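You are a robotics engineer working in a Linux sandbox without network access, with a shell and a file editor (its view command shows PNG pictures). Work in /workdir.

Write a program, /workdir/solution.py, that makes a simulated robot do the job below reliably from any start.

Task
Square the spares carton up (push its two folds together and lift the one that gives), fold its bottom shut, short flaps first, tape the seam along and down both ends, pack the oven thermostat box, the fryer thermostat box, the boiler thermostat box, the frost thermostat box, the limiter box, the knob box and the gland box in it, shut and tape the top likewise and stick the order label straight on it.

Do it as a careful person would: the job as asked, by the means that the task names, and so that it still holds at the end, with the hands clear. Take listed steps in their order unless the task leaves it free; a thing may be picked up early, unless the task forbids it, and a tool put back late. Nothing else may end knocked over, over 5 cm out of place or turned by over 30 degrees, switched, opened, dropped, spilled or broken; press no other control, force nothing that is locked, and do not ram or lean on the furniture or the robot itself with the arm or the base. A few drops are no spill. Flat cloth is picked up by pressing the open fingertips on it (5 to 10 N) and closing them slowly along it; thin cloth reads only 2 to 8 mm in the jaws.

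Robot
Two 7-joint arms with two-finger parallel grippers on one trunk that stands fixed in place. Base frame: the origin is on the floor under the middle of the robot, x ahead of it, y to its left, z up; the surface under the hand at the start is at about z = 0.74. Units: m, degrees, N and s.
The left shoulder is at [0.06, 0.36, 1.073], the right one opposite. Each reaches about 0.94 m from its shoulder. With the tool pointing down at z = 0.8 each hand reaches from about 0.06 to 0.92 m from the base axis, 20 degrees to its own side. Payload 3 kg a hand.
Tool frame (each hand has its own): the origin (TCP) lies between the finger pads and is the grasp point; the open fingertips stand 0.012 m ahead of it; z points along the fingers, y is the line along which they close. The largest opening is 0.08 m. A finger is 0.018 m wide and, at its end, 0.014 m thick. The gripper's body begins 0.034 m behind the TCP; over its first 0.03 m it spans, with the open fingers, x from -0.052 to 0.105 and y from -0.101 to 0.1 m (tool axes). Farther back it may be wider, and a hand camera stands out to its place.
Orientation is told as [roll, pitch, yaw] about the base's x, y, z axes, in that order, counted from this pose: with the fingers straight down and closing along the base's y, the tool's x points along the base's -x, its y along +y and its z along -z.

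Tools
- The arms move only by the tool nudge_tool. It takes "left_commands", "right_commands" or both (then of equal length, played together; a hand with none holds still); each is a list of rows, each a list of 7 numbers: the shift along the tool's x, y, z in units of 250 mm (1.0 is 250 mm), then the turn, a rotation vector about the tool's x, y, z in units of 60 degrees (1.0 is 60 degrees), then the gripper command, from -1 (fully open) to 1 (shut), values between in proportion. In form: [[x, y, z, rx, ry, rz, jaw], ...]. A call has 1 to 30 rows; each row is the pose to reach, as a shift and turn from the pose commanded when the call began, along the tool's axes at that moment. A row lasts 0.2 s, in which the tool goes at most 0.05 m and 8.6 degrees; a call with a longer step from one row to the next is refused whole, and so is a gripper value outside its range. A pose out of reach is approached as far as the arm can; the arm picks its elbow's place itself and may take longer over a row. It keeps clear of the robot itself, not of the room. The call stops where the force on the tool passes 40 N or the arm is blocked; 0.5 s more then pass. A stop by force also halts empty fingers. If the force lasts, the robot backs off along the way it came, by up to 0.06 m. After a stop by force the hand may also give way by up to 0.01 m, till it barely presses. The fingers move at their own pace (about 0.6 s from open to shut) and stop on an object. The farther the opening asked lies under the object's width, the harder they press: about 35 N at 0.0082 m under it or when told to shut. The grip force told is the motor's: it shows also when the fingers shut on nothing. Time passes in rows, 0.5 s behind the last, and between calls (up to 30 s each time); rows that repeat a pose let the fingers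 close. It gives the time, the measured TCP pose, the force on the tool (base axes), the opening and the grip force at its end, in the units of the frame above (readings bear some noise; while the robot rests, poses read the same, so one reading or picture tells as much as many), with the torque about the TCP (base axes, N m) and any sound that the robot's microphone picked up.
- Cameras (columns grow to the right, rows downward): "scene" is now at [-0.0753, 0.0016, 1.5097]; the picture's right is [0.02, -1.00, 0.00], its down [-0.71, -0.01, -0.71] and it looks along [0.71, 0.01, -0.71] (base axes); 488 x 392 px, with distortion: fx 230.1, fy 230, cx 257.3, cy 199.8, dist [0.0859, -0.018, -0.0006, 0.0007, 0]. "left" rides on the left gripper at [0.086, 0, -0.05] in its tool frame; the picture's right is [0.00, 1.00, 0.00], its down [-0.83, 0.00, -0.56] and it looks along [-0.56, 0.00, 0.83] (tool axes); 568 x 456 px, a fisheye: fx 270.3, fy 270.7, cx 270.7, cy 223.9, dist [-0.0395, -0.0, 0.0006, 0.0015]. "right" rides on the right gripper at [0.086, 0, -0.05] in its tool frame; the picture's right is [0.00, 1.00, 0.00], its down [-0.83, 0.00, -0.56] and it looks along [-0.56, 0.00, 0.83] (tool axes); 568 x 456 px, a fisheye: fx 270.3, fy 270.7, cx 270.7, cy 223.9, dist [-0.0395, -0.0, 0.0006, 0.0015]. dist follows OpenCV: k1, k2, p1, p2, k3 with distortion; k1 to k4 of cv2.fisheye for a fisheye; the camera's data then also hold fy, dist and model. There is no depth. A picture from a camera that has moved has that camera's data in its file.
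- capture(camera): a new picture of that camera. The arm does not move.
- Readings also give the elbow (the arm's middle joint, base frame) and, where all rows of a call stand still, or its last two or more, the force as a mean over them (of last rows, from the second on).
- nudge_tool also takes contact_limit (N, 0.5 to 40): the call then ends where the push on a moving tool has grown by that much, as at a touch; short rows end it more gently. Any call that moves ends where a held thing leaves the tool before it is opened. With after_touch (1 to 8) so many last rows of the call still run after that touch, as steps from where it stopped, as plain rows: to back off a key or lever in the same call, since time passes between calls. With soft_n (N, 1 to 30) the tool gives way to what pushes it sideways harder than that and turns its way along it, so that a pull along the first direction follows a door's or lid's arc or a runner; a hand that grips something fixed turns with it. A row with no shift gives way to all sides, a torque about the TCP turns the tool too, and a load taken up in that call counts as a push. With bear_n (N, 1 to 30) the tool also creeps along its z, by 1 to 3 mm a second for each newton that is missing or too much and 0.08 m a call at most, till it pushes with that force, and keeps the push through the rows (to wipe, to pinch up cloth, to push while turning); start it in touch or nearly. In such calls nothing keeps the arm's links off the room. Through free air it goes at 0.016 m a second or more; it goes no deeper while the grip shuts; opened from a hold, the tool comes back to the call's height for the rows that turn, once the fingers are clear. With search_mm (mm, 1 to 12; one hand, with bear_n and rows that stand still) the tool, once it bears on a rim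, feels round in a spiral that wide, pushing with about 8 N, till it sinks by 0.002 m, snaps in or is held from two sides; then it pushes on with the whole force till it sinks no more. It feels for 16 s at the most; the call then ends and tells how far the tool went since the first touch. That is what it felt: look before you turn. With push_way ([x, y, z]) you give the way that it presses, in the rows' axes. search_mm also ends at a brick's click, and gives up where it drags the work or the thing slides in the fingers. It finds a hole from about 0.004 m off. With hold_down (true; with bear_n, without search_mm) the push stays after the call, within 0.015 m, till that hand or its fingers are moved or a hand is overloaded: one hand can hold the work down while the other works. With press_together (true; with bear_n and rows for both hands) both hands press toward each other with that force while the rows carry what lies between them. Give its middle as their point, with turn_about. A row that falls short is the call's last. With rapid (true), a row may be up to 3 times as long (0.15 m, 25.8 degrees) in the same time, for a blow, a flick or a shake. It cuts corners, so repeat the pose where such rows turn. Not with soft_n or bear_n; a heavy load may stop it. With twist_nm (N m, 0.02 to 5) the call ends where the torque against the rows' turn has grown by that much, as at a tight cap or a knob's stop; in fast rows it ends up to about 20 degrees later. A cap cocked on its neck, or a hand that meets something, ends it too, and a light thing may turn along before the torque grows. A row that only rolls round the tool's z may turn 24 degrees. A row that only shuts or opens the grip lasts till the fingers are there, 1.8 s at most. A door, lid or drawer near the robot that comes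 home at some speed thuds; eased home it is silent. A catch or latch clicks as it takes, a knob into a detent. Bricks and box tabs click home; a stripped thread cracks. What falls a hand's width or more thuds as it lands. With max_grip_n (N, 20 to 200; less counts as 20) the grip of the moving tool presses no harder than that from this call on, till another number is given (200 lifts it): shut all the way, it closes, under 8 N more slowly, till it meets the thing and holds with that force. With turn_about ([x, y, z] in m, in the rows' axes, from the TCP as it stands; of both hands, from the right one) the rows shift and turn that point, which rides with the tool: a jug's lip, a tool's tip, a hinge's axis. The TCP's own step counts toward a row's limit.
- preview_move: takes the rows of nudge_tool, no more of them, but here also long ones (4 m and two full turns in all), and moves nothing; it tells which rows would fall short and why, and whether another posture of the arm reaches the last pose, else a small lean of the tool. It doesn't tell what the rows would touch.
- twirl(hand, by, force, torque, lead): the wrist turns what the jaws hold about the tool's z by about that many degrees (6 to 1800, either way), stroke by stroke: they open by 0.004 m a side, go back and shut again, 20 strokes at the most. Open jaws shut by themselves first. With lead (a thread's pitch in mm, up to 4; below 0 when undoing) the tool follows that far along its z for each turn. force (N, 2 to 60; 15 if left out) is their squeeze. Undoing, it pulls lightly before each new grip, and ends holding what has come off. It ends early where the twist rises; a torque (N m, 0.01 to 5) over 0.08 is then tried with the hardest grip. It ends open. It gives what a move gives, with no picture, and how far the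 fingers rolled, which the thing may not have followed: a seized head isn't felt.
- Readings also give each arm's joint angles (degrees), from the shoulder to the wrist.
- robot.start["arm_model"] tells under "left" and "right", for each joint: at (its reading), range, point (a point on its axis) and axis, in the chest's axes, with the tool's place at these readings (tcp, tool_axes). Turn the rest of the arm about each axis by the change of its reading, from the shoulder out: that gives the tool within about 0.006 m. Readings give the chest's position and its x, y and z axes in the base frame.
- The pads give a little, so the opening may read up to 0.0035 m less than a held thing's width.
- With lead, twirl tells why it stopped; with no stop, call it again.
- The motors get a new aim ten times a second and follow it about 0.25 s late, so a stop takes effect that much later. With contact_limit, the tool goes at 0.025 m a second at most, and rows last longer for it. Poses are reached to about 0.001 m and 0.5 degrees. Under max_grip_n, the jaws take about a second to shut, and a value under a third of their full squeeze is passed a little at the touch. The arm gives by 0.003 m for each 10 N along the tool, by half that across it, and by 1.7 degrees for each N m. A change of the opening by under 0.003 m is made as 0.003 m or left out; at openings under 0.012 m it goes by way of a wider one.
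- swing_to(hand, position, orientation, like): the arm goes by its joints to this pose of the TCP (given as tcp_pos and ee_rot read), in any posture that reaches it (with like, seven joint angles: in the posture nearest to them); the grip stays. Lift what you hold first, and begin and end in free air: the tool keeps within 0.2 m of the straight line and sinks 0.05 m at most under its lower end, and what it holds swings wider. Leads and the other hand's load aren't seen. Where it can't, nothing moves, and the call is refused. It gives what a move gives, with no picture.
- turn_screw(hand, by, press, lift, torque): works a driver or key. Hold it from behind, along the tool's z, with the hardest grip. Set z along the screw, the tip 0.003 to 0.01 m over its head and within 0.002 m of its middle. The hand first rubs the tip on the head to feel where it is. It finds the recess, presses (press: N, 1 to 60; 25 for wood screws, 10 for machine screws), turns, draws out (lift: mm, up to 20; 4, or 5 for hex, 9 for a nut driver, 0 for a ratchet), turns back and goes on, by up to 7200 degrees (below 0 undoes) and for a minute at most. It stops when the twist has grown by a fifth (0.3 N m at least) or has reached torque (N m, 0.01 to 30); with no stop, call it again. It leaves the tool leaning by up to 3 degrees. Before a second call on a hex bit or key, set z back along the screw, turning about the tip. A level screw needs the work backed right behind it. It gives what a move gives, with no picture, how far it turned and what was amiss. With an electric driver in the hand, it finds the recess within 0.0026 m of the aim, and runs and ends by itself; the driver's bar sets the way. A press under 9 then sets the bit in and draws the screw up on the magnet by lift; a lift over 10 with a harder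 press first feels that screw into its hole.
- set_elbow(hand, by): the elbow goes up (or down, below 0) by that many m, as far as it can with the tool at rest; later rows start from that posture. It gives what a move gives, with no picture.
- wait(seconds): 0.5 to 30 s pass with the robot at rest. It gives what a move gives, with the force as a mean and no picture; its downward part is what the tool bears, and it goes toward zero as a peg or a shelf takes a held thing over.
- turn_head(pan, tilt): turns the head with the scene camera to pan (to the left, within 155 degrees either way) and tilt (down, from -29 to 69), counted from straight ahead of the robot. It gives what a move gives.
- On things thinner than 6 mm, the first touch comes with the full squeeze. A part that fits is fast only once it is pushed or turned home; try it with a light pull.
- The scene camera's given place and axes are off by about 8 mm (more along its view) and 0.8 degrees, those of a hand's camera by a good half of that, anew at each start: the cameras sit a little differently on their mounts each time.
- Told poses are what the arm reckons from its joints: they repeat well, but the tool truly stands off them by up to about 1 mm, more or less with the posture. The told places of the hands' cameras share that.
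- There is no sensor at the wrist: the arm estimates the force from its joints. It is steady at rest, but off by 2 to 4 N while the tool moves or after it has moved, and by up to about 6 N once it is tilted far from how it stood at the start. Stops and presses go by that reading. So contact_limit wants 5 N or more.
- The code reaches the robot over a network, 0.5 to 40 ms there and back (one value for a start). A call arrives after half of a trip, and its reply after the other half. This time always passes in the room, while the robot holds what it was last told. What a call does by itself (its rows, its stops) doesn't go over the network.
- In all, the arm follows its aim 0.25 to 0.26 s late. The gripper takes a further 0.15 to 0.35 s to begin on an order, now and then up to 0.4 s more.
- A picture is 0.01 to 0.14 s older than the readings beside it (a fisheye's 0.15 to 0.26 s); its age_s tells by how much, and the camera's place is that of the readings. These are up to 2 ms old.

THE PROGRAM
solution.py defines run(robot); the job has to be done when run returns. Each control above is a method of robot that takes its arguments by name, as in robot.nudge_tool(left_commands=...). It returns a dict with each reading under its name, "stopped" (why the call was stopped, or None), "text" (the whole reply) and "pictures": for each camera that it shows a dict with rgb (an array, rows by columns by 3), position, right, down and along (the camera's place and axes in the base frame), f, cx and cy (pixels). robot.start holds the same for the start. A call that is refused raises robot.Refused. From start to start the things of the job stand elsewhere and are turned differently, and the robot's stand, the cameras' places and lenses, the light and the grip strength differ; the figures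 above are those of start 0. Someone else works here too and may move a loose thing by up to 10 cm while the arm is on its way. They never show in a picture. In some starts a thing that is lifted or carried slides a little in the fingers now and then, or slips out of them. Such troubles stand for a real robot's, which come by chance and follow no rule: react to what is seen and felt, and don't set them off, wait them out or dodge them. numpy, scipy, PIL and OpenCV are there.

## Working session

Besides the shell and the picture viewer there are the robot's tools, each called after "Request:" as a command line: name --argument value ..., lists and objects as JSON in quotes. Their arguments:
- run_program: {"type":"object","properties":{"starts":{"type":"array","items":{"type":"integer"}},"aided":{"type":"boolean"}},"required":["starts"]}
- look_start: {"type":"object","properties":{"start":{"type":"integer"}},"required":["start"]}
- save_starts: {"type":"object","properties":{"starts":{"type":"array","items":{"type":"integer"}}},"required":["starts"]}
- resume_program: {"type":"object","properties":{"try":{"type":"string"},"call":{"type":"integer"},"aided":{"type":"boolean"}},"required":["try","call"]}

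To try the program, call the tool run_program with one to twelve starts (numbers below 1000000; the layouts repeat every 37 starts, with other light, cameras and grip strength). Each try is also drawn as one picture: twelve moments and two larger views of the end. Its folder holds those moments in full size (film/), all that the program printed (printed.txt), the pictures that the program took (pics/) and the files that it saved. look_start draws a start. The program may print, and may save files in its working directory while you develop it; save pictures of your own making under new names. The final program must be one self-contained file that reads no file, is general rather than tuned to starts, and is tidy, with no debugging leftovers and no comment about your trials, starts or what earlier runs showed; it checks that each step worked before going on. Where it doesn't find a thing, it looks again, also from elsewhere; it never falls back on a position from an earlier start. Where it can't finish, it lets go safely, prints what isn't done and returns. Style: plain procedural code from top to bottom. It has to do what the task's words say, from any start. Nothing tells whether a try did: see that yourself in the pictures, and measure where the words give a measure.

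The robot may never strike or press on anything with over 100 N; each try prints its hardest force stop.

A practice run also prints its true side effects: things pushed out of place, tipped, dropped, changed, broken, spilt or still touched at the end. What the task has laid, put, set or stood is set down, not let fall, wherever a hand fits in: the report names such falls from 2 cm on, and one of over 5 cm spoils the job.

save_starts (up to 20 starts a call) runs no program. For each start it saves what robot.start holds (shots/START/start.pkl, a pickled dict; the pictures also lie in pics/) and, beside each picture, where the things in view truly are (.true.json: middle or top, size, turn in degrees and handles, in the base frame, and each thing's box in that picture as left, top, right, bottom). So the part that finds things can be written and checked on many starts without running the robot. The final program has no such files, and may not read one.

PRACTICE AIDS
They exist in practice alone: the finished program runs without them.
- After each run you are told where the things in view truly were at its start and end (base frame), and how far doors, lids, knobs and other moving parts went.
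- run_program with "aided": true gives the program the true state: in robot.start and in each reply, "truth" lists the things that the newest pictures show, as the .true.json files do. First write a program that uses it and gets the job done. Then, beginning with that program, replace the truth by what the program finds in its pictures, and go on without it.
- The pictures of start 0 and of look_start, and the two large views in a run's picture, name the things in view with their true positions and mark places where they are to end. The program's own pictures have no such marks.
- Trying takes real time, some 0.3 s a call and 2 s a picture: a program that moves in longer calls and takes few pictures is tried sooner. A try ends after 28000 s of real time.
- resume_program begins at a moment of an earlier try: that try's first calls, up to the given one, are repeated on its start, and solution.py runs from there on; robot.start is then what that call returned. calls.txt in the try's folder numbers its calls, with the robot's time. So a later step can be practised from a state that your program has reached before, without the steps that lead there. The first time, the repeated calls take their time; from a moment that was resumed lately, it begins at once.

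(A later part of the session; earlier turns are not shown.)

```bash
cd /workdir/dev; cat job.py; cat pack.py
```

```text
# ---------------------------------------------------------------- the carton

def clasp(axis, most):
    """Close both hands in along the axis until they press firmly on what is between them."""
    for _ in range(int(most / 0.002)):
        if sum(lag(hand) @ inward(hand, axis) for hand in SIDE) > 0.008:
            return True
        both(lambda hand: shifted(hand, 0.002 * inward(hand, axis)), hold=1)
    return False


def carry(legs, step=0.012, turn=4):
    """Move both hands as one body; a leg is the place of their middle and their turn from now."""
    middle = (S.aim['left'][0] + S.aim['right'][0]) / 2
    both(lambda hand: [(p + T @ (S.aim[hand][0] - middle), T @ S.aim[hand][1]) for p, T in legs], step=step, turn=turn)


def half_span(opened):
    """Half the distance between the two folds of a tube that is opened by this angle."""
    return np.sqrt(LONG ** 2 + WIDE ** 2 + 2 * LONG * WIDE * cos(opened))


def square_up():
    """Push the folds together, lift the right one, open the tube to its stop and stand it bottom up."""
    yaw, spot, u = S.flat[2], S.spot, way(S.flat[2])
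    middle = at(S.flat, 0) - 0.018 * np.cross(Z, u)
    corner = at(middle, TABLE + CARD + 0.0005) + (LONG - WIDE) * u

    def edge(hand, point, lean):
        return touching(point, leaning(SIDE[hand] * u, lean) @ rot(Z, 180), -0.009)

    def lying(opened, rocked, push, leans, up=0.0):
        folds = {'left': corner + 2 * LONG * (Z * sin(rocked) - u * cos(rocked)),
                 'right': corner + 2 * WIDE * (u * cos(opened - rocked) + Z * sin(opened - rocked)) - 0.002 * Z}
        squeeze = push * unit(folds['right'] - folds['left'])
        return {hand: edge(hand, folds[hand] + SIDE[hand] * squeeze + up * Z, lean) for hand, lean in zip(SIDE, leans)}

    def hanging(opened, leans):
        height = TABLE + 0.02 + 2 * LONG * WIDE * sin(opened) / half_span(opened)
        return {hand: edge(hand, at(middle, height) - SIDE[hand] * half_span(opened) * u, lean) for hand, lean in zip(SIDE, leans)}

    def at_folds(push, up):
        return lying(2, 0, push, (9, 6.5), up).get

    def through(*stages, step=0.008):
        both(lambda hand: [stage[hand] for stage in stages], step=step, turn=4, hold=1)
        st('open')  #DEV
        return sum(lag(hand) @ inward(hand, u) for hand in SIDE)

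    both(at_folds(-0.015, 0.12), jaw=0.03)
    for hand in SIDE:
        settle(hand)
    both(at_folds(-0.015, 0.07), step=0.02, hold=1)
    seen = fit(look('left', 'right'), flat_carton, S.flat, A(0.01, 0.01, 3), 0.01)
    print('   folds', round(seen.share, 2), mm(seen.values[:2] - S.flat[:2]), round(seen.values[2] - yaw, 1))  #DEV
    need(seen.share > 0.27 and np.linalg.norm(seen.values[:2] - S.flat[:2]) < 0.012, 'the carton is not where it was')
    both(at_folds(-0.008, 0.015), step=0.02)
    both(at_folds(-0.008, 0), step=0.004, hold=1)
    strain = through(lying(2, 0, 0.004, (9, 6.5)), step=0.003)
    print('   touch', round(strain, 4))  #DEV
    need(strain > 0.0015, 'the fingertips missed the folds')
    through(lying(6.5, 0, 0.004, (9, 6.5)), lying(6.5, 0, 0.008, (9, 6.5)), lying(8, 0, 0.011, (9, 7)), step=0.002)
    strain = through(lying(13, 0, 0.009, (9, 9)), lying(20, 0, 0.007, (9, 11)), lying(32, 2, 0.004, (11, 11)), step=0.005)
    print('   strain', round(strain, 4))  #DEV
    if strain > 0.015:
        through(lying(20, 0, -0.001, (9, 11)), lying(2, 0, 0.001, (9, 6.5)))
        raise Trouble('the fold did not give')
    need(strain > 0.002, 'a fingertip slid off its fold')
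    through(lying(40, 10, 0.003, (15, 11)), lying(50, 17, 0.002, (22, 15)), hanging(62, (30, 22)))
    elbows_up()
    through(hanging(76, (38, 30)), hanging(90, (45, 38)))
    elbows_up()
    through(hanging(105, (52, 46)), hanging(120, (58, 53)), hanging(135, (64, 60)))
    elbows_up()
    need(clasp(u, 0.02), 'the carton did not open between the hands')
    st('clasp')  #DEV
    held, aloft = (S.aim['left'][0] + S.aim['right'][0]) / 2, at(spot, 0.98) - 0.02 * X
    carry([(at(held, 0.95), np.eye(3)), (aloft, rot(Z, -90 - yaw))])
    carry([(aloft, rot(Y, roll)) for roll in (30, 60, 90)])
    st('rolled')  #DEV
    rolled = dict(S.aim)
    tips = {hand: p + R @ A(-0.009, 0, 0.012) for hand, (p, R) in rolled.items()}
    squeeze = half_span(135) - (tips['left'] - tips['right'])[1] / 2

    def standing(hand, opened, seam, z, push):
        fold = LONG * way(seam) - WIDE * way(seam + opened - 180)
        R = rot(Z, (seam - 45) * (0.8 if hand == 'left' else -0.2)) @ rolled[hand][1]
        return touching(at(spot, z) + SIDE[hand] * (fold - push * unit(fold)), R, -0.009)

    both(lambda hand: [standing(hand, 135, seam, z, squeeze) for seam, z in ((45, 0.96), (56, 0.94), (68, 0.92))], step=0.01, turn=4)
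    both(lambda hand: standing(hand, 135, 68, 0.897, squeeze), step=0.005)
    st('down')  #DEV
    both(lambda hand: [standing(hand, opened, seam, 0.897, 0) for opened, seam in ((125, 75), (112, 84), (100, 90), (75, 90))], step=0.008)
    st('eased', 't')  #DEV
    both(lambda hand: standing(hand, 65, 90, 0.897, -0.03), step=0.012)


def on_flap(hinge, inn, angle, radius):
    """A point on the outer face of a flap that is folded in by angle."""
    return hinge + radius * (inn * sin(angle) + Z * cos(angle)) + CARD * (Z * sin(angle) - inn * cos(angle))


def crease_shorts():
    """Fold both short flaps in with spread fingertips, which also squares the loose tube."""
    def fingers(hand, angle, back=0.0):
        inn = inward(hand, way(S.yaw))
        hinge = at(S.centre, S.top - 0.0065) - (LONG + back) * inn
        return touching(on_flap(hinge, inn, angle, 0.03), leaning(inn, 72), -0.009)

    both(lambda hand: fingers(hand, 0, 0.06), jaw=0.06)
    both(lambda hand: [fingers(hand, angle) for angle in (0, 20, 40, 60, 80, 105)], step=0.006, hold=1)
    st('creased', 'b')  #DEV
    both(lambda hand: [fingers(hand, 70), fingers(hand, 35), fingers(hand, 35, 0.06)], step=0.012)


def crease_long(far, start):
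    """One finger of each hand holds a short flap down while the other draws a long flap over it and presses it flat."""
    across = np.cross(inward('right', way(S.yaw)), Z) * (-1 if far else 1)

    def fingers(hand, deep, angle, roll, width, up=0.0, back=0.0):
        inn = inward(hand, way(S.yaw))
        R = rot(np.cross(Z, across), roll) @ leaning(inn, 72)
        hinge = at(S.centre, S.top - 0.0065 + up) - (LONG + back) * inn + (deep - WIDE) * across
        return touching(on_flap(hinge, inn, angle, 0.028), R, -0.009, -np.sign(R[2, 1]) * (width / 2 + 0.014))

    def curl(hands, keys, counts):
        rows = np.vstack([np.linspace(a, b, count + 1)[1:] for a, b, count in zip(keys, keys[1:], counts)])
        widths = np.r_[rows[1:, 3], rows[-1, 3]]  # the jaws follow later than the arm
        play({hand: [fingers(hand, *row) for row in rows] for hand in hands}, dict.fromkeys(hands, widths))
        st('curled', 'bt'[S.top < 0.9])  #DEV

    before, held = (0.058, start, 17, 0.08, 0, 0.06), (0.069, 108, 17, 0.08, -0.005, 0)
    pinched, slid_out, flat = (0.069, 96, 64, 0.016, -0.005, 0), (0.122, 108, 25, 0.052, 0, 0), (0.122, 100, 2, 0.052, 0, 0)
    sliding = (0.073, 84, 60, 0.022, 0, 0), (0.093, 84, 44, 0.031, 0, 0), (0.122, 84, 25, 0.052, 0, 0)
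    both(lambda hand: fingers(hand, *before), jaw=0.08)
    curl(SIDE, [before, (0.058, start, 17, 0.08, 0, 0), (0.069, 88, 17, 0.08, 0, 0), held, held], (7, 3 + (88 - start) // 10, 4, 1))
    curl(SIDE, [held, (0.069, 101, 56, 0.072, -0.005, 0), pinched], (9, 21))
    for hand in SIDE:
        curl([hand], [pinched, *sliding, slid_out], (3, 3, 5, 3))
    curl(SIDE, [slid_out, flat, flat], (6, 1))
    curl(SIDE, [flat, (0.105, 90, 2, 0.052, 0.075, 0), (0.105, 90, 2, 0.052, 0.075, 0.07)], (7, 4))


def quarter_turn():
    """Two fingertips push the walls near opposite corners until the carton has turned left by a quarter."""
    askew = near(S.yaw, 0, 90)
    deep, broad = (WIDE, LONG) if abs(sin(S.yaw)) > 0.7 else (LONG, WIDE)

    def finger(hand, share, gap=0.0, back=0.0):
        arm = rot(Z, askew + share * (90 - askew)) @ A(deep + CARD + gap, broad - 0.014 + back, 0)
        point = at(S.centre + share * (S.spot - S.centre) + SIDE[hand] * arm, S.top - 0.012)
        return touching(point, leaning(inward(hand, way(90 + askew * (1 - share))), 68), 0.009, 0.014)

    both(lambda hand: finger(hand, 0, 0.012, 0.07), jaw=0, hold=2, options={'max_grip_n': 200})
    both(lambda hand: finger(hand, 0, 0.012))
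    both(lambda hand: [finger(hand, share) for share in np.linspace(0, 1, 19)], step=0.012, hold=1)
    both(lambda hand: finger(hand, 1, 0.06), step=0.02)
    S.centre, S.yaw = S.spot, S.yaw - askew + 90
    st('turned', 'bt'[S.top < 0.9])  #DEV


def hold_shut():
    """The left hand closes down on both long flaps, near the robot's end."""
    centre, top, along = S.centre, S.top, way(near(S.yaw, 0, 180))
    R = upright(azimuth(along))

    def tent(angle):
        return at(centre - 0.095 * along, top + 0.0095 + 0.072 * cos(angle) + CARD * sin(angle)), R

    angles = np.arange(45, 97, 3)
    gaps = np.minimum(0.08, 2 * (WIDE - 0.072 * sin(np.minimum(angles + 3, 90)) + CARD * cos(np.minimum(angles + 3, 90))))
    here, turned = S.aim['left']
    go(left=[(at(here, max(here[2], top + 0.14)), turned), (tent(0)[0] + 0.04 * Z, R)], jaws={'left': 0.08})
    settle('left')
    go(left=tent(42), step=0.012)
    play({'left': [tent(angle) for angle in angles]}, {'left': gaps})
    st('tent', 'bt'[S.top < 0.9])  #DEV
    need(lag('left')[2] > -0.008, 'the flaps did not go down')


def palm(hand, middle, across, turned, half):
    """The pose of open fingertips against a side wall; turned by 180 degrees the camera is on top."""
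    inn, dip = inward(hand, across), -12 * cos(turned)
    return middle - (half + 0.012 * cos(dip) + 0.009 * abs(sin(dip))) * inn, rot(across, turned - 180) @ leaning(inn, 90 - dip)


def take_between(z, turned):
    """Press the side walls between both hands at this height; gives the direction across them and half their distance."""
    line, wall = way(near(S.yaw, 90, 90)), (LONG if abs(sin(S.yaw)) > 0.7 else WIDE) + CARD
    both(lambda hand: [palm(hand, at(S.centre, 1.0), line, angle, wall + 0.14) for angle in (180, (180 + turned) / 2, turned)], jaw=0.07)
    descent = (0.1, 0.012 + turned / 4000), (0, 0.012)
    both(lambda hand: [palm(hand, at(S.centre, z + up), line, turned, wall + gap) for up, gap in descent], step=0.02)
    both(lambda hand: palm(hand, at(S.centre, z), line, turned, wall - 0.002), step=0.004, hold=1)
    need(clasp(line, 0.012), 'the carton was not between the hands')
    return line, (S.aim['left'][0] - S.aim['right'][0]) @ line / 2 - 0.012 * cos(12) - 0.009 * sin(12) - 0.002


def release_at_spot(z, half):
    both(lambda hand: palm(hand, at(S.spot, z), Y, 180, half + 0.016), step=0.004)
    both(lambda hand: palm(hand, at(S.spot, z + 0.06), Y, 180, half + 0.06), step=0.02)
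    S.centre, S.yaw = S.spot, 90 * round(S.yaw / 90)


def slide_back():
    """Slide the carton between both hands to the working spot and set it straight."""
    z = S.top - 0.034
    _, half = take_between(z, 180)
    both(lambda hand: palm(hand, at(S.spot, z), Y, 180, half + 0.002), step=0.008, turn=3, hold=1)
    release_at_spot(z, half)


def flip():
    """Lift the carton by its long walls and turn it over."""
    line, half = take_between(0.86, 0)
    st('clasp')  #DEV
    lift = (S.centre, 0.86, line), (S.centre, 0.96, line), (S.spot, 0.96, Y)
    both(lambda hand: [palm(hand, at(p, z), across, 0, half) for p, z, across in lift], step=0.012)
    both(lambda hand: [palm(hand, at(S.spot, 0.96), Y, turned, half) for turned in range(5, 181, 5)], step=0.012, hold=1)
    st('over')  #DEV
    both(lambda hand: palm(hand, at(S.spot, 0.826), Y, 180, half), step=0.012)
    both(lambda hand: palm(hand, at(S.spot, 0.811), Y, 180, half), step=0.004, hold=1)
    S.top = TOP_UP
    release_at_spot(0.811, half)
    st('flipped', 't')  #DEV


def splay():
    """Bend both long top flaps outward, so that they lead the hand in."""
    def fingers(hand, out, z):
        inn = inward(hand, way(S.yaw + 90))
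        return at(S.centre - out * inn, z), upright(azimuth(inn))

    both(lambda hand: [fingers(hand, 0.2, 1.0), fingers(hand, 0.064, 0.98), fingers(hand, 0.064, 0.917)], jaw=0.06)
    both(lambda hand: fingers(hand, WIDE + 0.023, 0.917), step=0.006, hold=1)
    st('splayed', 't')  #DEV
    both(lambda hand: [fingers(hand, 0.075, 0.917), fingers(hand, 0.075, 0.98), fingers(hand, 0.2, 1.0)], step=0.02)
    st('splayed', 't')  #DEV


def bring_to(seam):
    """Have the carton stand on the working spot with its seam along this azimuth; gives the last look at it."""
    for _ in range(5):
        views, seen = find_carton()
        askew = abs(near(S.yaw - seam, 0, 180))
        if abs(near(S.yaw, 0, 90)) > (20 if askew > 45 else 6) or np.linalg.norm(S.centre - S.spot) > (0.05 if askew > 45 else 0.025):
            slide_back()
        elif askew > 45:
            quarter_turn()
        else:
            return views, seen
    raise Trouble('the carton does not stay on the working spot')


# ---------------------------------------------------------------- the boxes

BITE, HOVER = 0.005, 0.09  # depth of a grip; distance of the last look
# Places in the carton: the row, the hand's tilt (to reach toward the left end), and how far along it goes in and sets down.
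SLOTS = (1, 30, 0.033, 0.047), (-1, 30, 0.033, 0.047), (1, 0, 0, -0.017), (-1, 0, 0, -0.017)
Grasp = namedtuple('Grasp', 'hand turn lean skew spare offset')


def hand_points(width):
    """Points on the outside of a hand, in its tool frame."""
    fingers = [(x, side * (width / 2 + y), z) for x in (-0.009, 0.009) for side in (-1, 1)
               for y, z in ((0, 0.012), (0.014, 0.012), (0.015, -0.01), (0.022, -0.03))]
    body = [(side * x, y, z) for side in (-1, 1) for x, z in ((0.022, -0.034), (0.032, -0.1)) for y in np.linspace(-0.1, 0.1, 9)]
    fittings = [(x, y, z) for x in (-0.052, 0.07, 0.108) for y in (-0.02, 0.02) for z in (-0.046, -0.088)]
    wrist = [(0.055 * cos(a), 0.055 * sin(a), z) for a in range(0, 360, 45) for z in (-0.12, -0.2)]
    return np.array(fingers + body + fittings + wrist)


def clearance(points, blocks):
    """The least gap between these points and the table or the blocks."""
    gaps = [points[:, 2].min() - TABLE]
    for centre, yaw, size in blocks:
        local = np.abs((points - at(centre, TABLE)) @ rot(Z, yaw))
        gaps.append((local - A(0.5, 0.5, 1) * size).max(axis=1).min())
    return min(gaps)


def span(box, grasp):
    """How wide a box is between the jaws."""
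    return box.size[0 if grasp.turn % 180 else 1] / cos(grasp.skew) + 0.018 * abs(sin(grasp.skew))


def grasp_pose(box, grasp):
    """The pose and the opening with which the hand comes to a box."""
    yaw = box.yaw + grasp.turn + grasp.skew
    R = rot(way(yaw - 90), grasp.lean) @ upright(yaw)
    depth = 0.01 if grasp.lean else BITE
    return at(box.centre, TABLE + box.size[2] - depth) - grasp.offset * way(yaw), R, min(0.08, span(box, grasp) + grasp.spare)


def can_grasp(box, grasp, blocks):
    p, R, width = grasp_pose(box, grasp)
    side = SIDE[grasp.hand]
    arm = p - A(0.06, 0.36 * side, 1.073)
    if not -228 < side * split(grasp.hand, R)[1] < 95 or np.linalg.norm(arm - 0.22 * R[:, 2]) > 0.84 or np.linalg.norm(arm) > 0.945:
        return False
    points = np.vstack([hand_points(width) - back * Z for back in (0, 0.03, 0.06, HOVER)]) @ R.T + p
    farther = p + 0.005 * unit(at(arm, 0))
    return clearance(points, blocks) > grasp.spare / 5 and all(posture(grasp.hand, farther + up * Z, R) is not None for up in (0, 0.1))


def packing_grasp(box, others):
    """An upright grasp across the narrow side, off its middle by as much as the hand needs in the carton, or None."""
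    turns = sorted((-90, 90), key=lambda turn: abs(near(box.yaw + turn, -60) + 60))
    grasps = (Grasp('left', turn, 0, 0, spare, box.size[1] / 2 - 0.023) for spare in (0.018, 0.01) for turn in turns)
    return next((grasp for grasp in grasps if can_grasp(box, grasp, others + [packing_carton()])), None)


def any_grasps(box):
    """Every way to pick a box up, the surest first."""
    hands = [hand for hand in SIDE if hand == 'left' or (box.centre[1] < 0.1 and S.top is None)]
    grasps = [Grasp(*choice) for choice in product(hands, (-90, 90, 0, 180), (0, 15, -15, 28, -28, 33, -45, 45, -56, 56), (0, 12, -12, 24, -24),
                                                   (0.018, 0.008, 0.004), (0, 0.011, -0.011, 0.02, -0.02, 0.026, -0.026, 0.033, -0.033))]
    grasps = [g for g in grasps if abs(g.offset) + 0.026 * abs(sin(g.skew)) < box.size[1 if g.turn % 180 else 0] / 2 - 0.0035]
    tight = {g: min(g.spare, 0.08 - span(box, g)) for g in grasps}
    return sorted((g for g in grasps if tight[g] > 0.0035), key=lambda g: (
        abs(g.lean) + 1.5 * abs(g.skew) + 70 * (g.hand == 'right') + 4000 * (0.018 - tight[g]) + 2000 * abs(g.offset)))


def flat_block(height=0.04):
    return Block(S.flat, S.flat[2], (0.41, 0.275, height))


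def packing_carton():
    return Block(S.centre if S.top else S.spot, 0, (2 * WIDE + 0.04, 2 * LONG + 0.02, 0.195))


def beside(name):
    return [box for other, box in S.boxes.items() if other != name]


def plan_move(name, obstacles, barred):
    """A grasp and a free place from which the box can be packed, or None. Barred are discs to stay out of."""
    box, others = S.boxes[name], beside(name)
    table = [A(x, y, 0) for x in np.arange(S.corner[0] + 0.06, 0.82, 0.02) for y in np.arange(S.corner[1] - 0.06, 0.2, -0.02)]

    def room(p):
        return min([0.12] + [np.linalg.norm(p - other.centre) for other in others] + [np.linalg.norm(p - q) - r + 0.12 for q, r in barred])

    places = sorted((p for p in table if room(p) > 0.09), key=lambda p: 0.01 * np.linalg.norm(p - A(0.62, 0.42, 0)) - room(p))
    for grasp in islice((g for g in any_grasps(box) if can_grasp(box, g, others + obstacles)), 6):
        for p, facing in product(places, (-90, -60, -30, 0, -120, -150, 180, 30, 60)):
            moved = Block(p, facing - grasp.turn, box.size)
            if can_grasp(moved, grasp._replace(skew=0), others + obstacles) and packing_grasp(moved, others):
                return grasp, moved
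    return None


def holds_box(hand):
    return S.jaw[hand] == 0 and opening(hand) > 0.024


def pick(name, grasp):
    """Come up to a box, look once more and take it; False if it lies otherwise than was thought."""
    hand, box = grasp.hand, S.boxes[name]
    p, R, width = grasp_pose(box, grasp)
    over(hand, p - HOVER * R[:, 2], R, width)
    go(**{hand: (p - HOVER * R[:, 2], R)}, step=0.03, hold=1)
    share, seen = box_in(look(hand), name, around(box.centre, 0.13))
    chk_box(name, share, seen, 0.002)  #DEV
    need(share > 0.5, f'the {name} box is not where it was')
    seen = S.boxes[name] = seen._replace(yaw=near(seen.yaw, box.yaw, 90 if seen.size[1] - seen.size[0] < 0.003 else 180))
    if np.linalg.norm(seen.centre - box.centre) > 0.01 or abs(seen.yaw - box.yaw) > 10 or not np.allclose(seen.size, box.size, atol=0.003):
        return False
    p, R, width = grasp_pose(seen, grasp)
    go(**{hand: (p - 0.03 * R[:, 2], R)}, step=0.015)
    go(**{hand: (p, R)}, step=0.006, hold=1, options={'contact_limit': 10})
    grip(hand, 0, 2, max_grip_n=20)
    print('   gripped', name, opening(hand), S.reply['clock'])  #DEV
    need(-0.009 < opening(hand) - box.size[0 if grasp.turn % 180 else 1] < 0.016, f'the {name} box is not in the jaws')
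    shift(hand, 0.06 * Z, step=0.015)
    return True


def lower(hand, most):
    """Go down until what is held touches."""
    with suppress(Trouble):
        shift(hand, -most * Z, step=0.002, options={'contact_limit': 8})


def set_down(name, grasp, place):
    """Put the held box on the table."""
    hand, (p, R, width) = grasp.hand, grasp_pose(place, grasp._replace(skew=0))
    over(hand, p, R)
    go(**{hand: (p + 0.016 * Z, R)}, step=0.02)
    lower(hand, 0.018)
    st('placed')  #DEV
    grip(hand, width, max_grip_n=200)
    shift(hand, 0.06 * Z, step=0.015)
    S.boxes[name] = place


def stow(name, grasp):
    """Set the held box down on a free place in the carton, else on a pile that leaves it room under the flaps."""
    need(see_carton(look('right', 'scene')) is not None, 'the carton is not where it was')
    width, _, height = S.boxes[name].size
    slot = S.piles.index(0) if 0 in S.piles else min((0, 3, 2, 1), key=lambda slot: max(0.09, S.piles[slot] + height))
    hand, along, (row, tilt, middle, end) = grasp.hand, way(near(S.yaw, 90, 180)), SLOTS[slot]
    across = row * np.cross(along, Z)
    R = rot(np.cross(along, Z), tilt) @ upright(azimuth(across))

    def inside(s, z):
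        return at(S.centre + 0.028 * across + s * along, z), R

    low = TABLE + 2 * CARD + S.piles[slot] + width / 2 * sin(tilt) + (height - BITE) * cos(tilt)
    over(hand, *inside(middle, ABOVE), swivel=40)
    try:
        go(**{hand: [inside(middle, ABOVE), inside(middle, low + 0.06), inside(end, low + 0.014)]}, step=0.02)
    except Trouble:
        if pose(hand)[0][2] > low + 0.03:
            S.piles[slot] += 0.04 * (holds_box(hand) and pose(hand)[0][2] < low + 0.07)  # something lies there already
            raise
    lower(hand, S.aim[hand][0][2] - low + 0.003)
    st('set'); print('   set', opening(hand), round(pose(hand)[0][2] - low, 4), bool(S.reply['stopped']))  #DEV
    grip(hand, width + 0.01, max_grip_n=200)
    del S.boxes[name]
    S.piles[slot] += height
    shift(hand, -0.012 * R[:, 2], step=0.004, jaws={hand: width + (0.024 if tilt else 0.01)})
    shift(hand, -0.018 * R[:, 2], step=0.006)
    go(**{hand: [inside(middle, low + 0.06), inside(middle, ABOVE)]}, step=0.03)
    show_boxes()  #DEV


def transfer(name, grasp, put, *where):
    """Pick a box up and put it somewhere. After a mishap it is put back if it is still held, and else looked for."""
    hand = grasp.hand
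    if hand == 'right':
        park()
    try:
        if pick(name, grasp):
            put(name, grasp, *where)
    except Trouble as trouble:
        print(f'The {name} box: {trouble}')
        if holds_box(hand):
            go(**{hand: (at(S.aim[hand][0], ABOVE), S.aim[hand][1])}, step=0.02)
            set_down(name, grasp, S.boxes[name])
        elif S.top and clearance(at(pose(hand)[0], 0.85)[None], [packing_carton()]) < 0:
            S.boxes.pop(name, None)
            with suppress(Trouble):  # unless it is seen on the table, it lies in the carton
                find_boxes([name], 0.8)
        else:
            grip(hand, 0.08 if S.jaw[hand] == 0 else S.jaw[hand], max_grip_n=200)
            if hand == 'right':
                park()
            find_boxes([name])
    if hand == 'right':
        park()


def clear_away():
    """Move the boxes that are in the way of the carton or out of an upright hand's reach."""
    obstacles, barred = [flat_block(0.016)], [(S.spot, 0.265), (at(S.flat, 0) - 0.205 * way(S.flat[2]), 0.09)]

    def in_the_way(box):
        return any(np.linalg.norm(box.centre - q) < r - 0.02 for q, r in barred)

    for _ in range(5):
        for name in sorted(S.boxes, key=lambda name: np.linalg.norm(S.boxes[name].centre - S.spot)):
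            box = S.boxes[name]
            if in_the_way(box) or not packing_grasp(box, []):
                plan = plan_move(name, obstacles, barred)
                print('   move', name, plan and (tuple(plan[0]), mm(plan[1].centre), plan[1].yaw))  #DEV
                if plan:
                    transfer(name, plan[0], set_down, plan[1])


def pack(name):
    """Put one box into the carton, if need be by way of another place."""
    for _ in range(8):
        grasp = packing_grasp(S.boxes[name], beside(name))
        if grasp:
            transfer(name, grasp, stow)
        else:
            plan = plan_move(name, [packing_carton()], [(S.centre, 0.265)])
            need(plan, f'the {name} box cannot be reached')
            print('   move', name, tuple(plan[0]))  #DEV
            transfer(name, plan[0], set_down, plan[1])
        if name not in S.boxes:
            return
    raise Trouble(f'the {name} box could not be picked up')
```

```bash
cd /workdir/runs/116_start303; ls; ls pics | tail -30; head -30 log.txt; cat /workdir/dev/tq.py; cat /workdir/dev/x.py; cat /workdir/dev/vt.py
```

```text
calls.txt
film
film.png
log.pkl
log.txt
pics
printed.txt
solution.py
229_left.json
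229_left.png
230_right.json
230_right.png
233_right.json
233_right.png
236_right.json
236_right.png
237_scene.json
237_scene.png
244_right.json
244_right.png
247_right.json
247_right.png
250_right.json
250_right.png
254_right.json
254_right.png
256_left.json
256_left.png
257_right.json
257_right.png
260_right.json
260_right.png
263_right.json
263_right.png
264_scene.json
264_scene.png
269_scene.json
269_scene.png
   settle right False [0 2 -1]
   carton [-3 88] 19.0 sk1 0.93 err [-0 1] -0.0
   handle [725 -48] 150 0.88 [np.float32(0.0), np.float32(0.27)]
   handle [718 -42] 149 0.89 [np.float32(0.0), np.float32(0.26)]
put_gun_back: the tape gun has fallen where the hand cannot get at it
   TROUBLE call 173 t 327 ['put_gun_back:1492', 'find_gun:1410'] qL[-11 25 -6 110 72 94 42] qR[22 36 4 69 -2 75 26]
   carton [-3 88] 19.1 sk0 0.91 err [-0 1] 0.1
   handle [724 -48] 150 0.88 [np.float32(0.0), np.float32(0.26)]
   handle [719 -42] 150 0.89 [np.float32(0.0), np.float32(0.24)]
put_gun_back: the tape gun has fallen where the hand cannot get at it
   TROUBLE call 199 t 362 ['put_gun_back:1492', 'find_gun:1410'] qL[-11 25 -6 110 72 94 42] qR[25 36 0 69 0 75 25]
   carton [-3 88] 19.0 sk1 0.90 err [-0 1] -0.0
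   handle [725 -48] 150 0.88 [np.float32(0.0), np.float32(0.27)]
   handle [719 -43] 149 0.89 [np.float32(0.0), np.float32(0.25)]
put_gun_back: the tape gun has fallen where the hand cannot get at it
   TROUBLE call 225 t 398 ['put_gun_back:1492', 'find_gun:1410'] qL[-12 25 -5 110 71 94 42] qR[30 37 -6 68 4 75 23]
TROUBLE the tape gun has fallen where the hand cannot get at it ['test:1838', 'attempt:1814', 'need:187']
exec(open('/workdir/dev/vt.py').read())
def im(L,i,crop=None,s=1):
    x=L[i]['pic']['rgb'][...,::-1]
    if crop: x=x[crop[1]:crop[3],crop[0]:crop[2]]
    x=cv2.resize(x,None,fx=s,fy=s,interpolation=cv2.INTER_CUBIC); return np.clip(255*(x/255.)**0.7,0,255).astype(np.uint8)
#!/usr/bin/env python3
# x.py RUN LOGINDEX|stage:N CALL testfile : dev build that runs test() from a call, with the state of a log entry
import sys, pickle, glob
run, idx, call, tf = sys.argv[1:5]; d = sorted(glob.glob(f'/workdir/runs/{run}*/'), key=len)[0]
st = pickle.load(open(d + 'stages.pkl', 'rb'))[int(idx[6:])][1] if idx.startswith('stage') else pickle.dumps(pickle.load(open(d + 'log.pkl', 'rb'))[int(idx)]['state'])
src = ''.join(open('/workdir/dev/' + f + '.py').read() for f in 'core aid vision see job pack gun label steps'.split()) + open(tf).read()
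src += f'''
FROM, UNTIL, PATIENCE = 0, 9, 4
def run(robot):
    begin(Count(robot, {call}))
    for k, v in pickle.loads({st!r}).items(): setattr(S, k, v)
    S.boxes = {{k: Block(*b) for k, b in S.boxes.items()}}
    try: test()
    except SystemExit: pass
    except Trouble as e: print('TROUBLE', e, [f'{{f.name}}:{{f.lineno}}' for f in traceback.extract_tb(e.__traceback__)][1:]); picture('scene', 'trouble')
    finally: dump()
'''
open('/workdir/solution.py', 'w').write(src); compile(src, 'solution', 'exec')
import time, traceback
exec(open('/workdir/dev/offl.py').read()); exec(open('/workdir/dev/data.py').read())
for _f in 'vision see job pack gun label'.split(): exec(''.join(l for l in open(f'/workdir/dev/{_f}.py') if '#DEV' not in l))
def V(e):
    if 'state' in e:
        for k, v in e['state'].items(): setattr(S, k, v)
        S.boxes = {k: Block(*b) for k, b in S.boxes.items()}
    return view_of(e['cam'], e['pic'])
def mm(v): return '[' + ' '.join(f'{1000 * x:.1f}' for x in v) + ']'
def LL(run): return pickle.load(open(sorted(glob.glob(f'/workdir/runs/{run}*/log.pkl'), key=len)[0], 'rb'))
def draw(view, prisms, scale=2, crop=True, radius=3):
    im = cv2.resize(view.lens['rgb'][..., ::-1], None, fx=scale, fy=scale, interpolation=cv2.INTER_CUBIC); im = np.clip(255 * (im / 255.0) ** 0.7, 0, 255).astype(np.uint8); U = []
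    for p in prisms:
        for i, j in outline(view, p.corners):
            if p.edges is None or (i, j) in p.edges:
                uv = project(view, np.linspace(p.corners[i], p.corners[j], 14)); U.append(uv)
                for u in uv: cv2.circle(im, tuple(((u + 0.5) * scale - 0.5).round().astype(int)), 1, (255, 255, 0), -1)
    if crop and U:
        U = np.vstack(U); a = np.maximum((U.min(0) - 15) * scale, 0).astype(int); b = np.maximum((U.max(0) + 15) * scale, 30).astype(int); im = im[a[1]:b[1], a[0]:b[0]]
    return im
def sheet(ims, cols, size=None):
    if size: ims = [cv2.resize(i, None, fx=size / max(i.shape[:2]), fy=size / max(i.shape[:2]), interpolation=cv2.INTER_AREA) for i in ims if i.size]
    H = max(i.shape[0] for i in ims); W = max(i.shape[1] for i in ims)
    ims = [cv2.copyMakeBorder(i, 0, H - i.shape[0], 0, W - i.shape[1], cv2.BORDER_CONSTANT) for i in ims]
    while len(ims) % cols: ims.append(np.zeros_like(ims[0]))
    cv2.imwrite('/workdir/view/a.png', np.vstack([np.hstack(ims[i:i + cols]) for i in range(0, len(ims), cols)]))
def PICS(run):
    import json
    out = []
    for f in sorted(glob.glob(f'/workdir/runs/{run}/pics/*.png')):
        if not __import__('os').path.exists(f[:-3] + 'json'): continue
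        d = json.load(open(f[:-3] + 'json')); d = {k: (np.array(v) if isinstance(v, list) and k != 'dist' else v) for k, v in d.items()}
        d['rgb'] = cv2.imread(f)[..., ::-1].copy(); n, cam = f.split('/')[-1][:-4].split('_')[:2]
        out.append((int(n), view_of(cam, d)))
    return out
```

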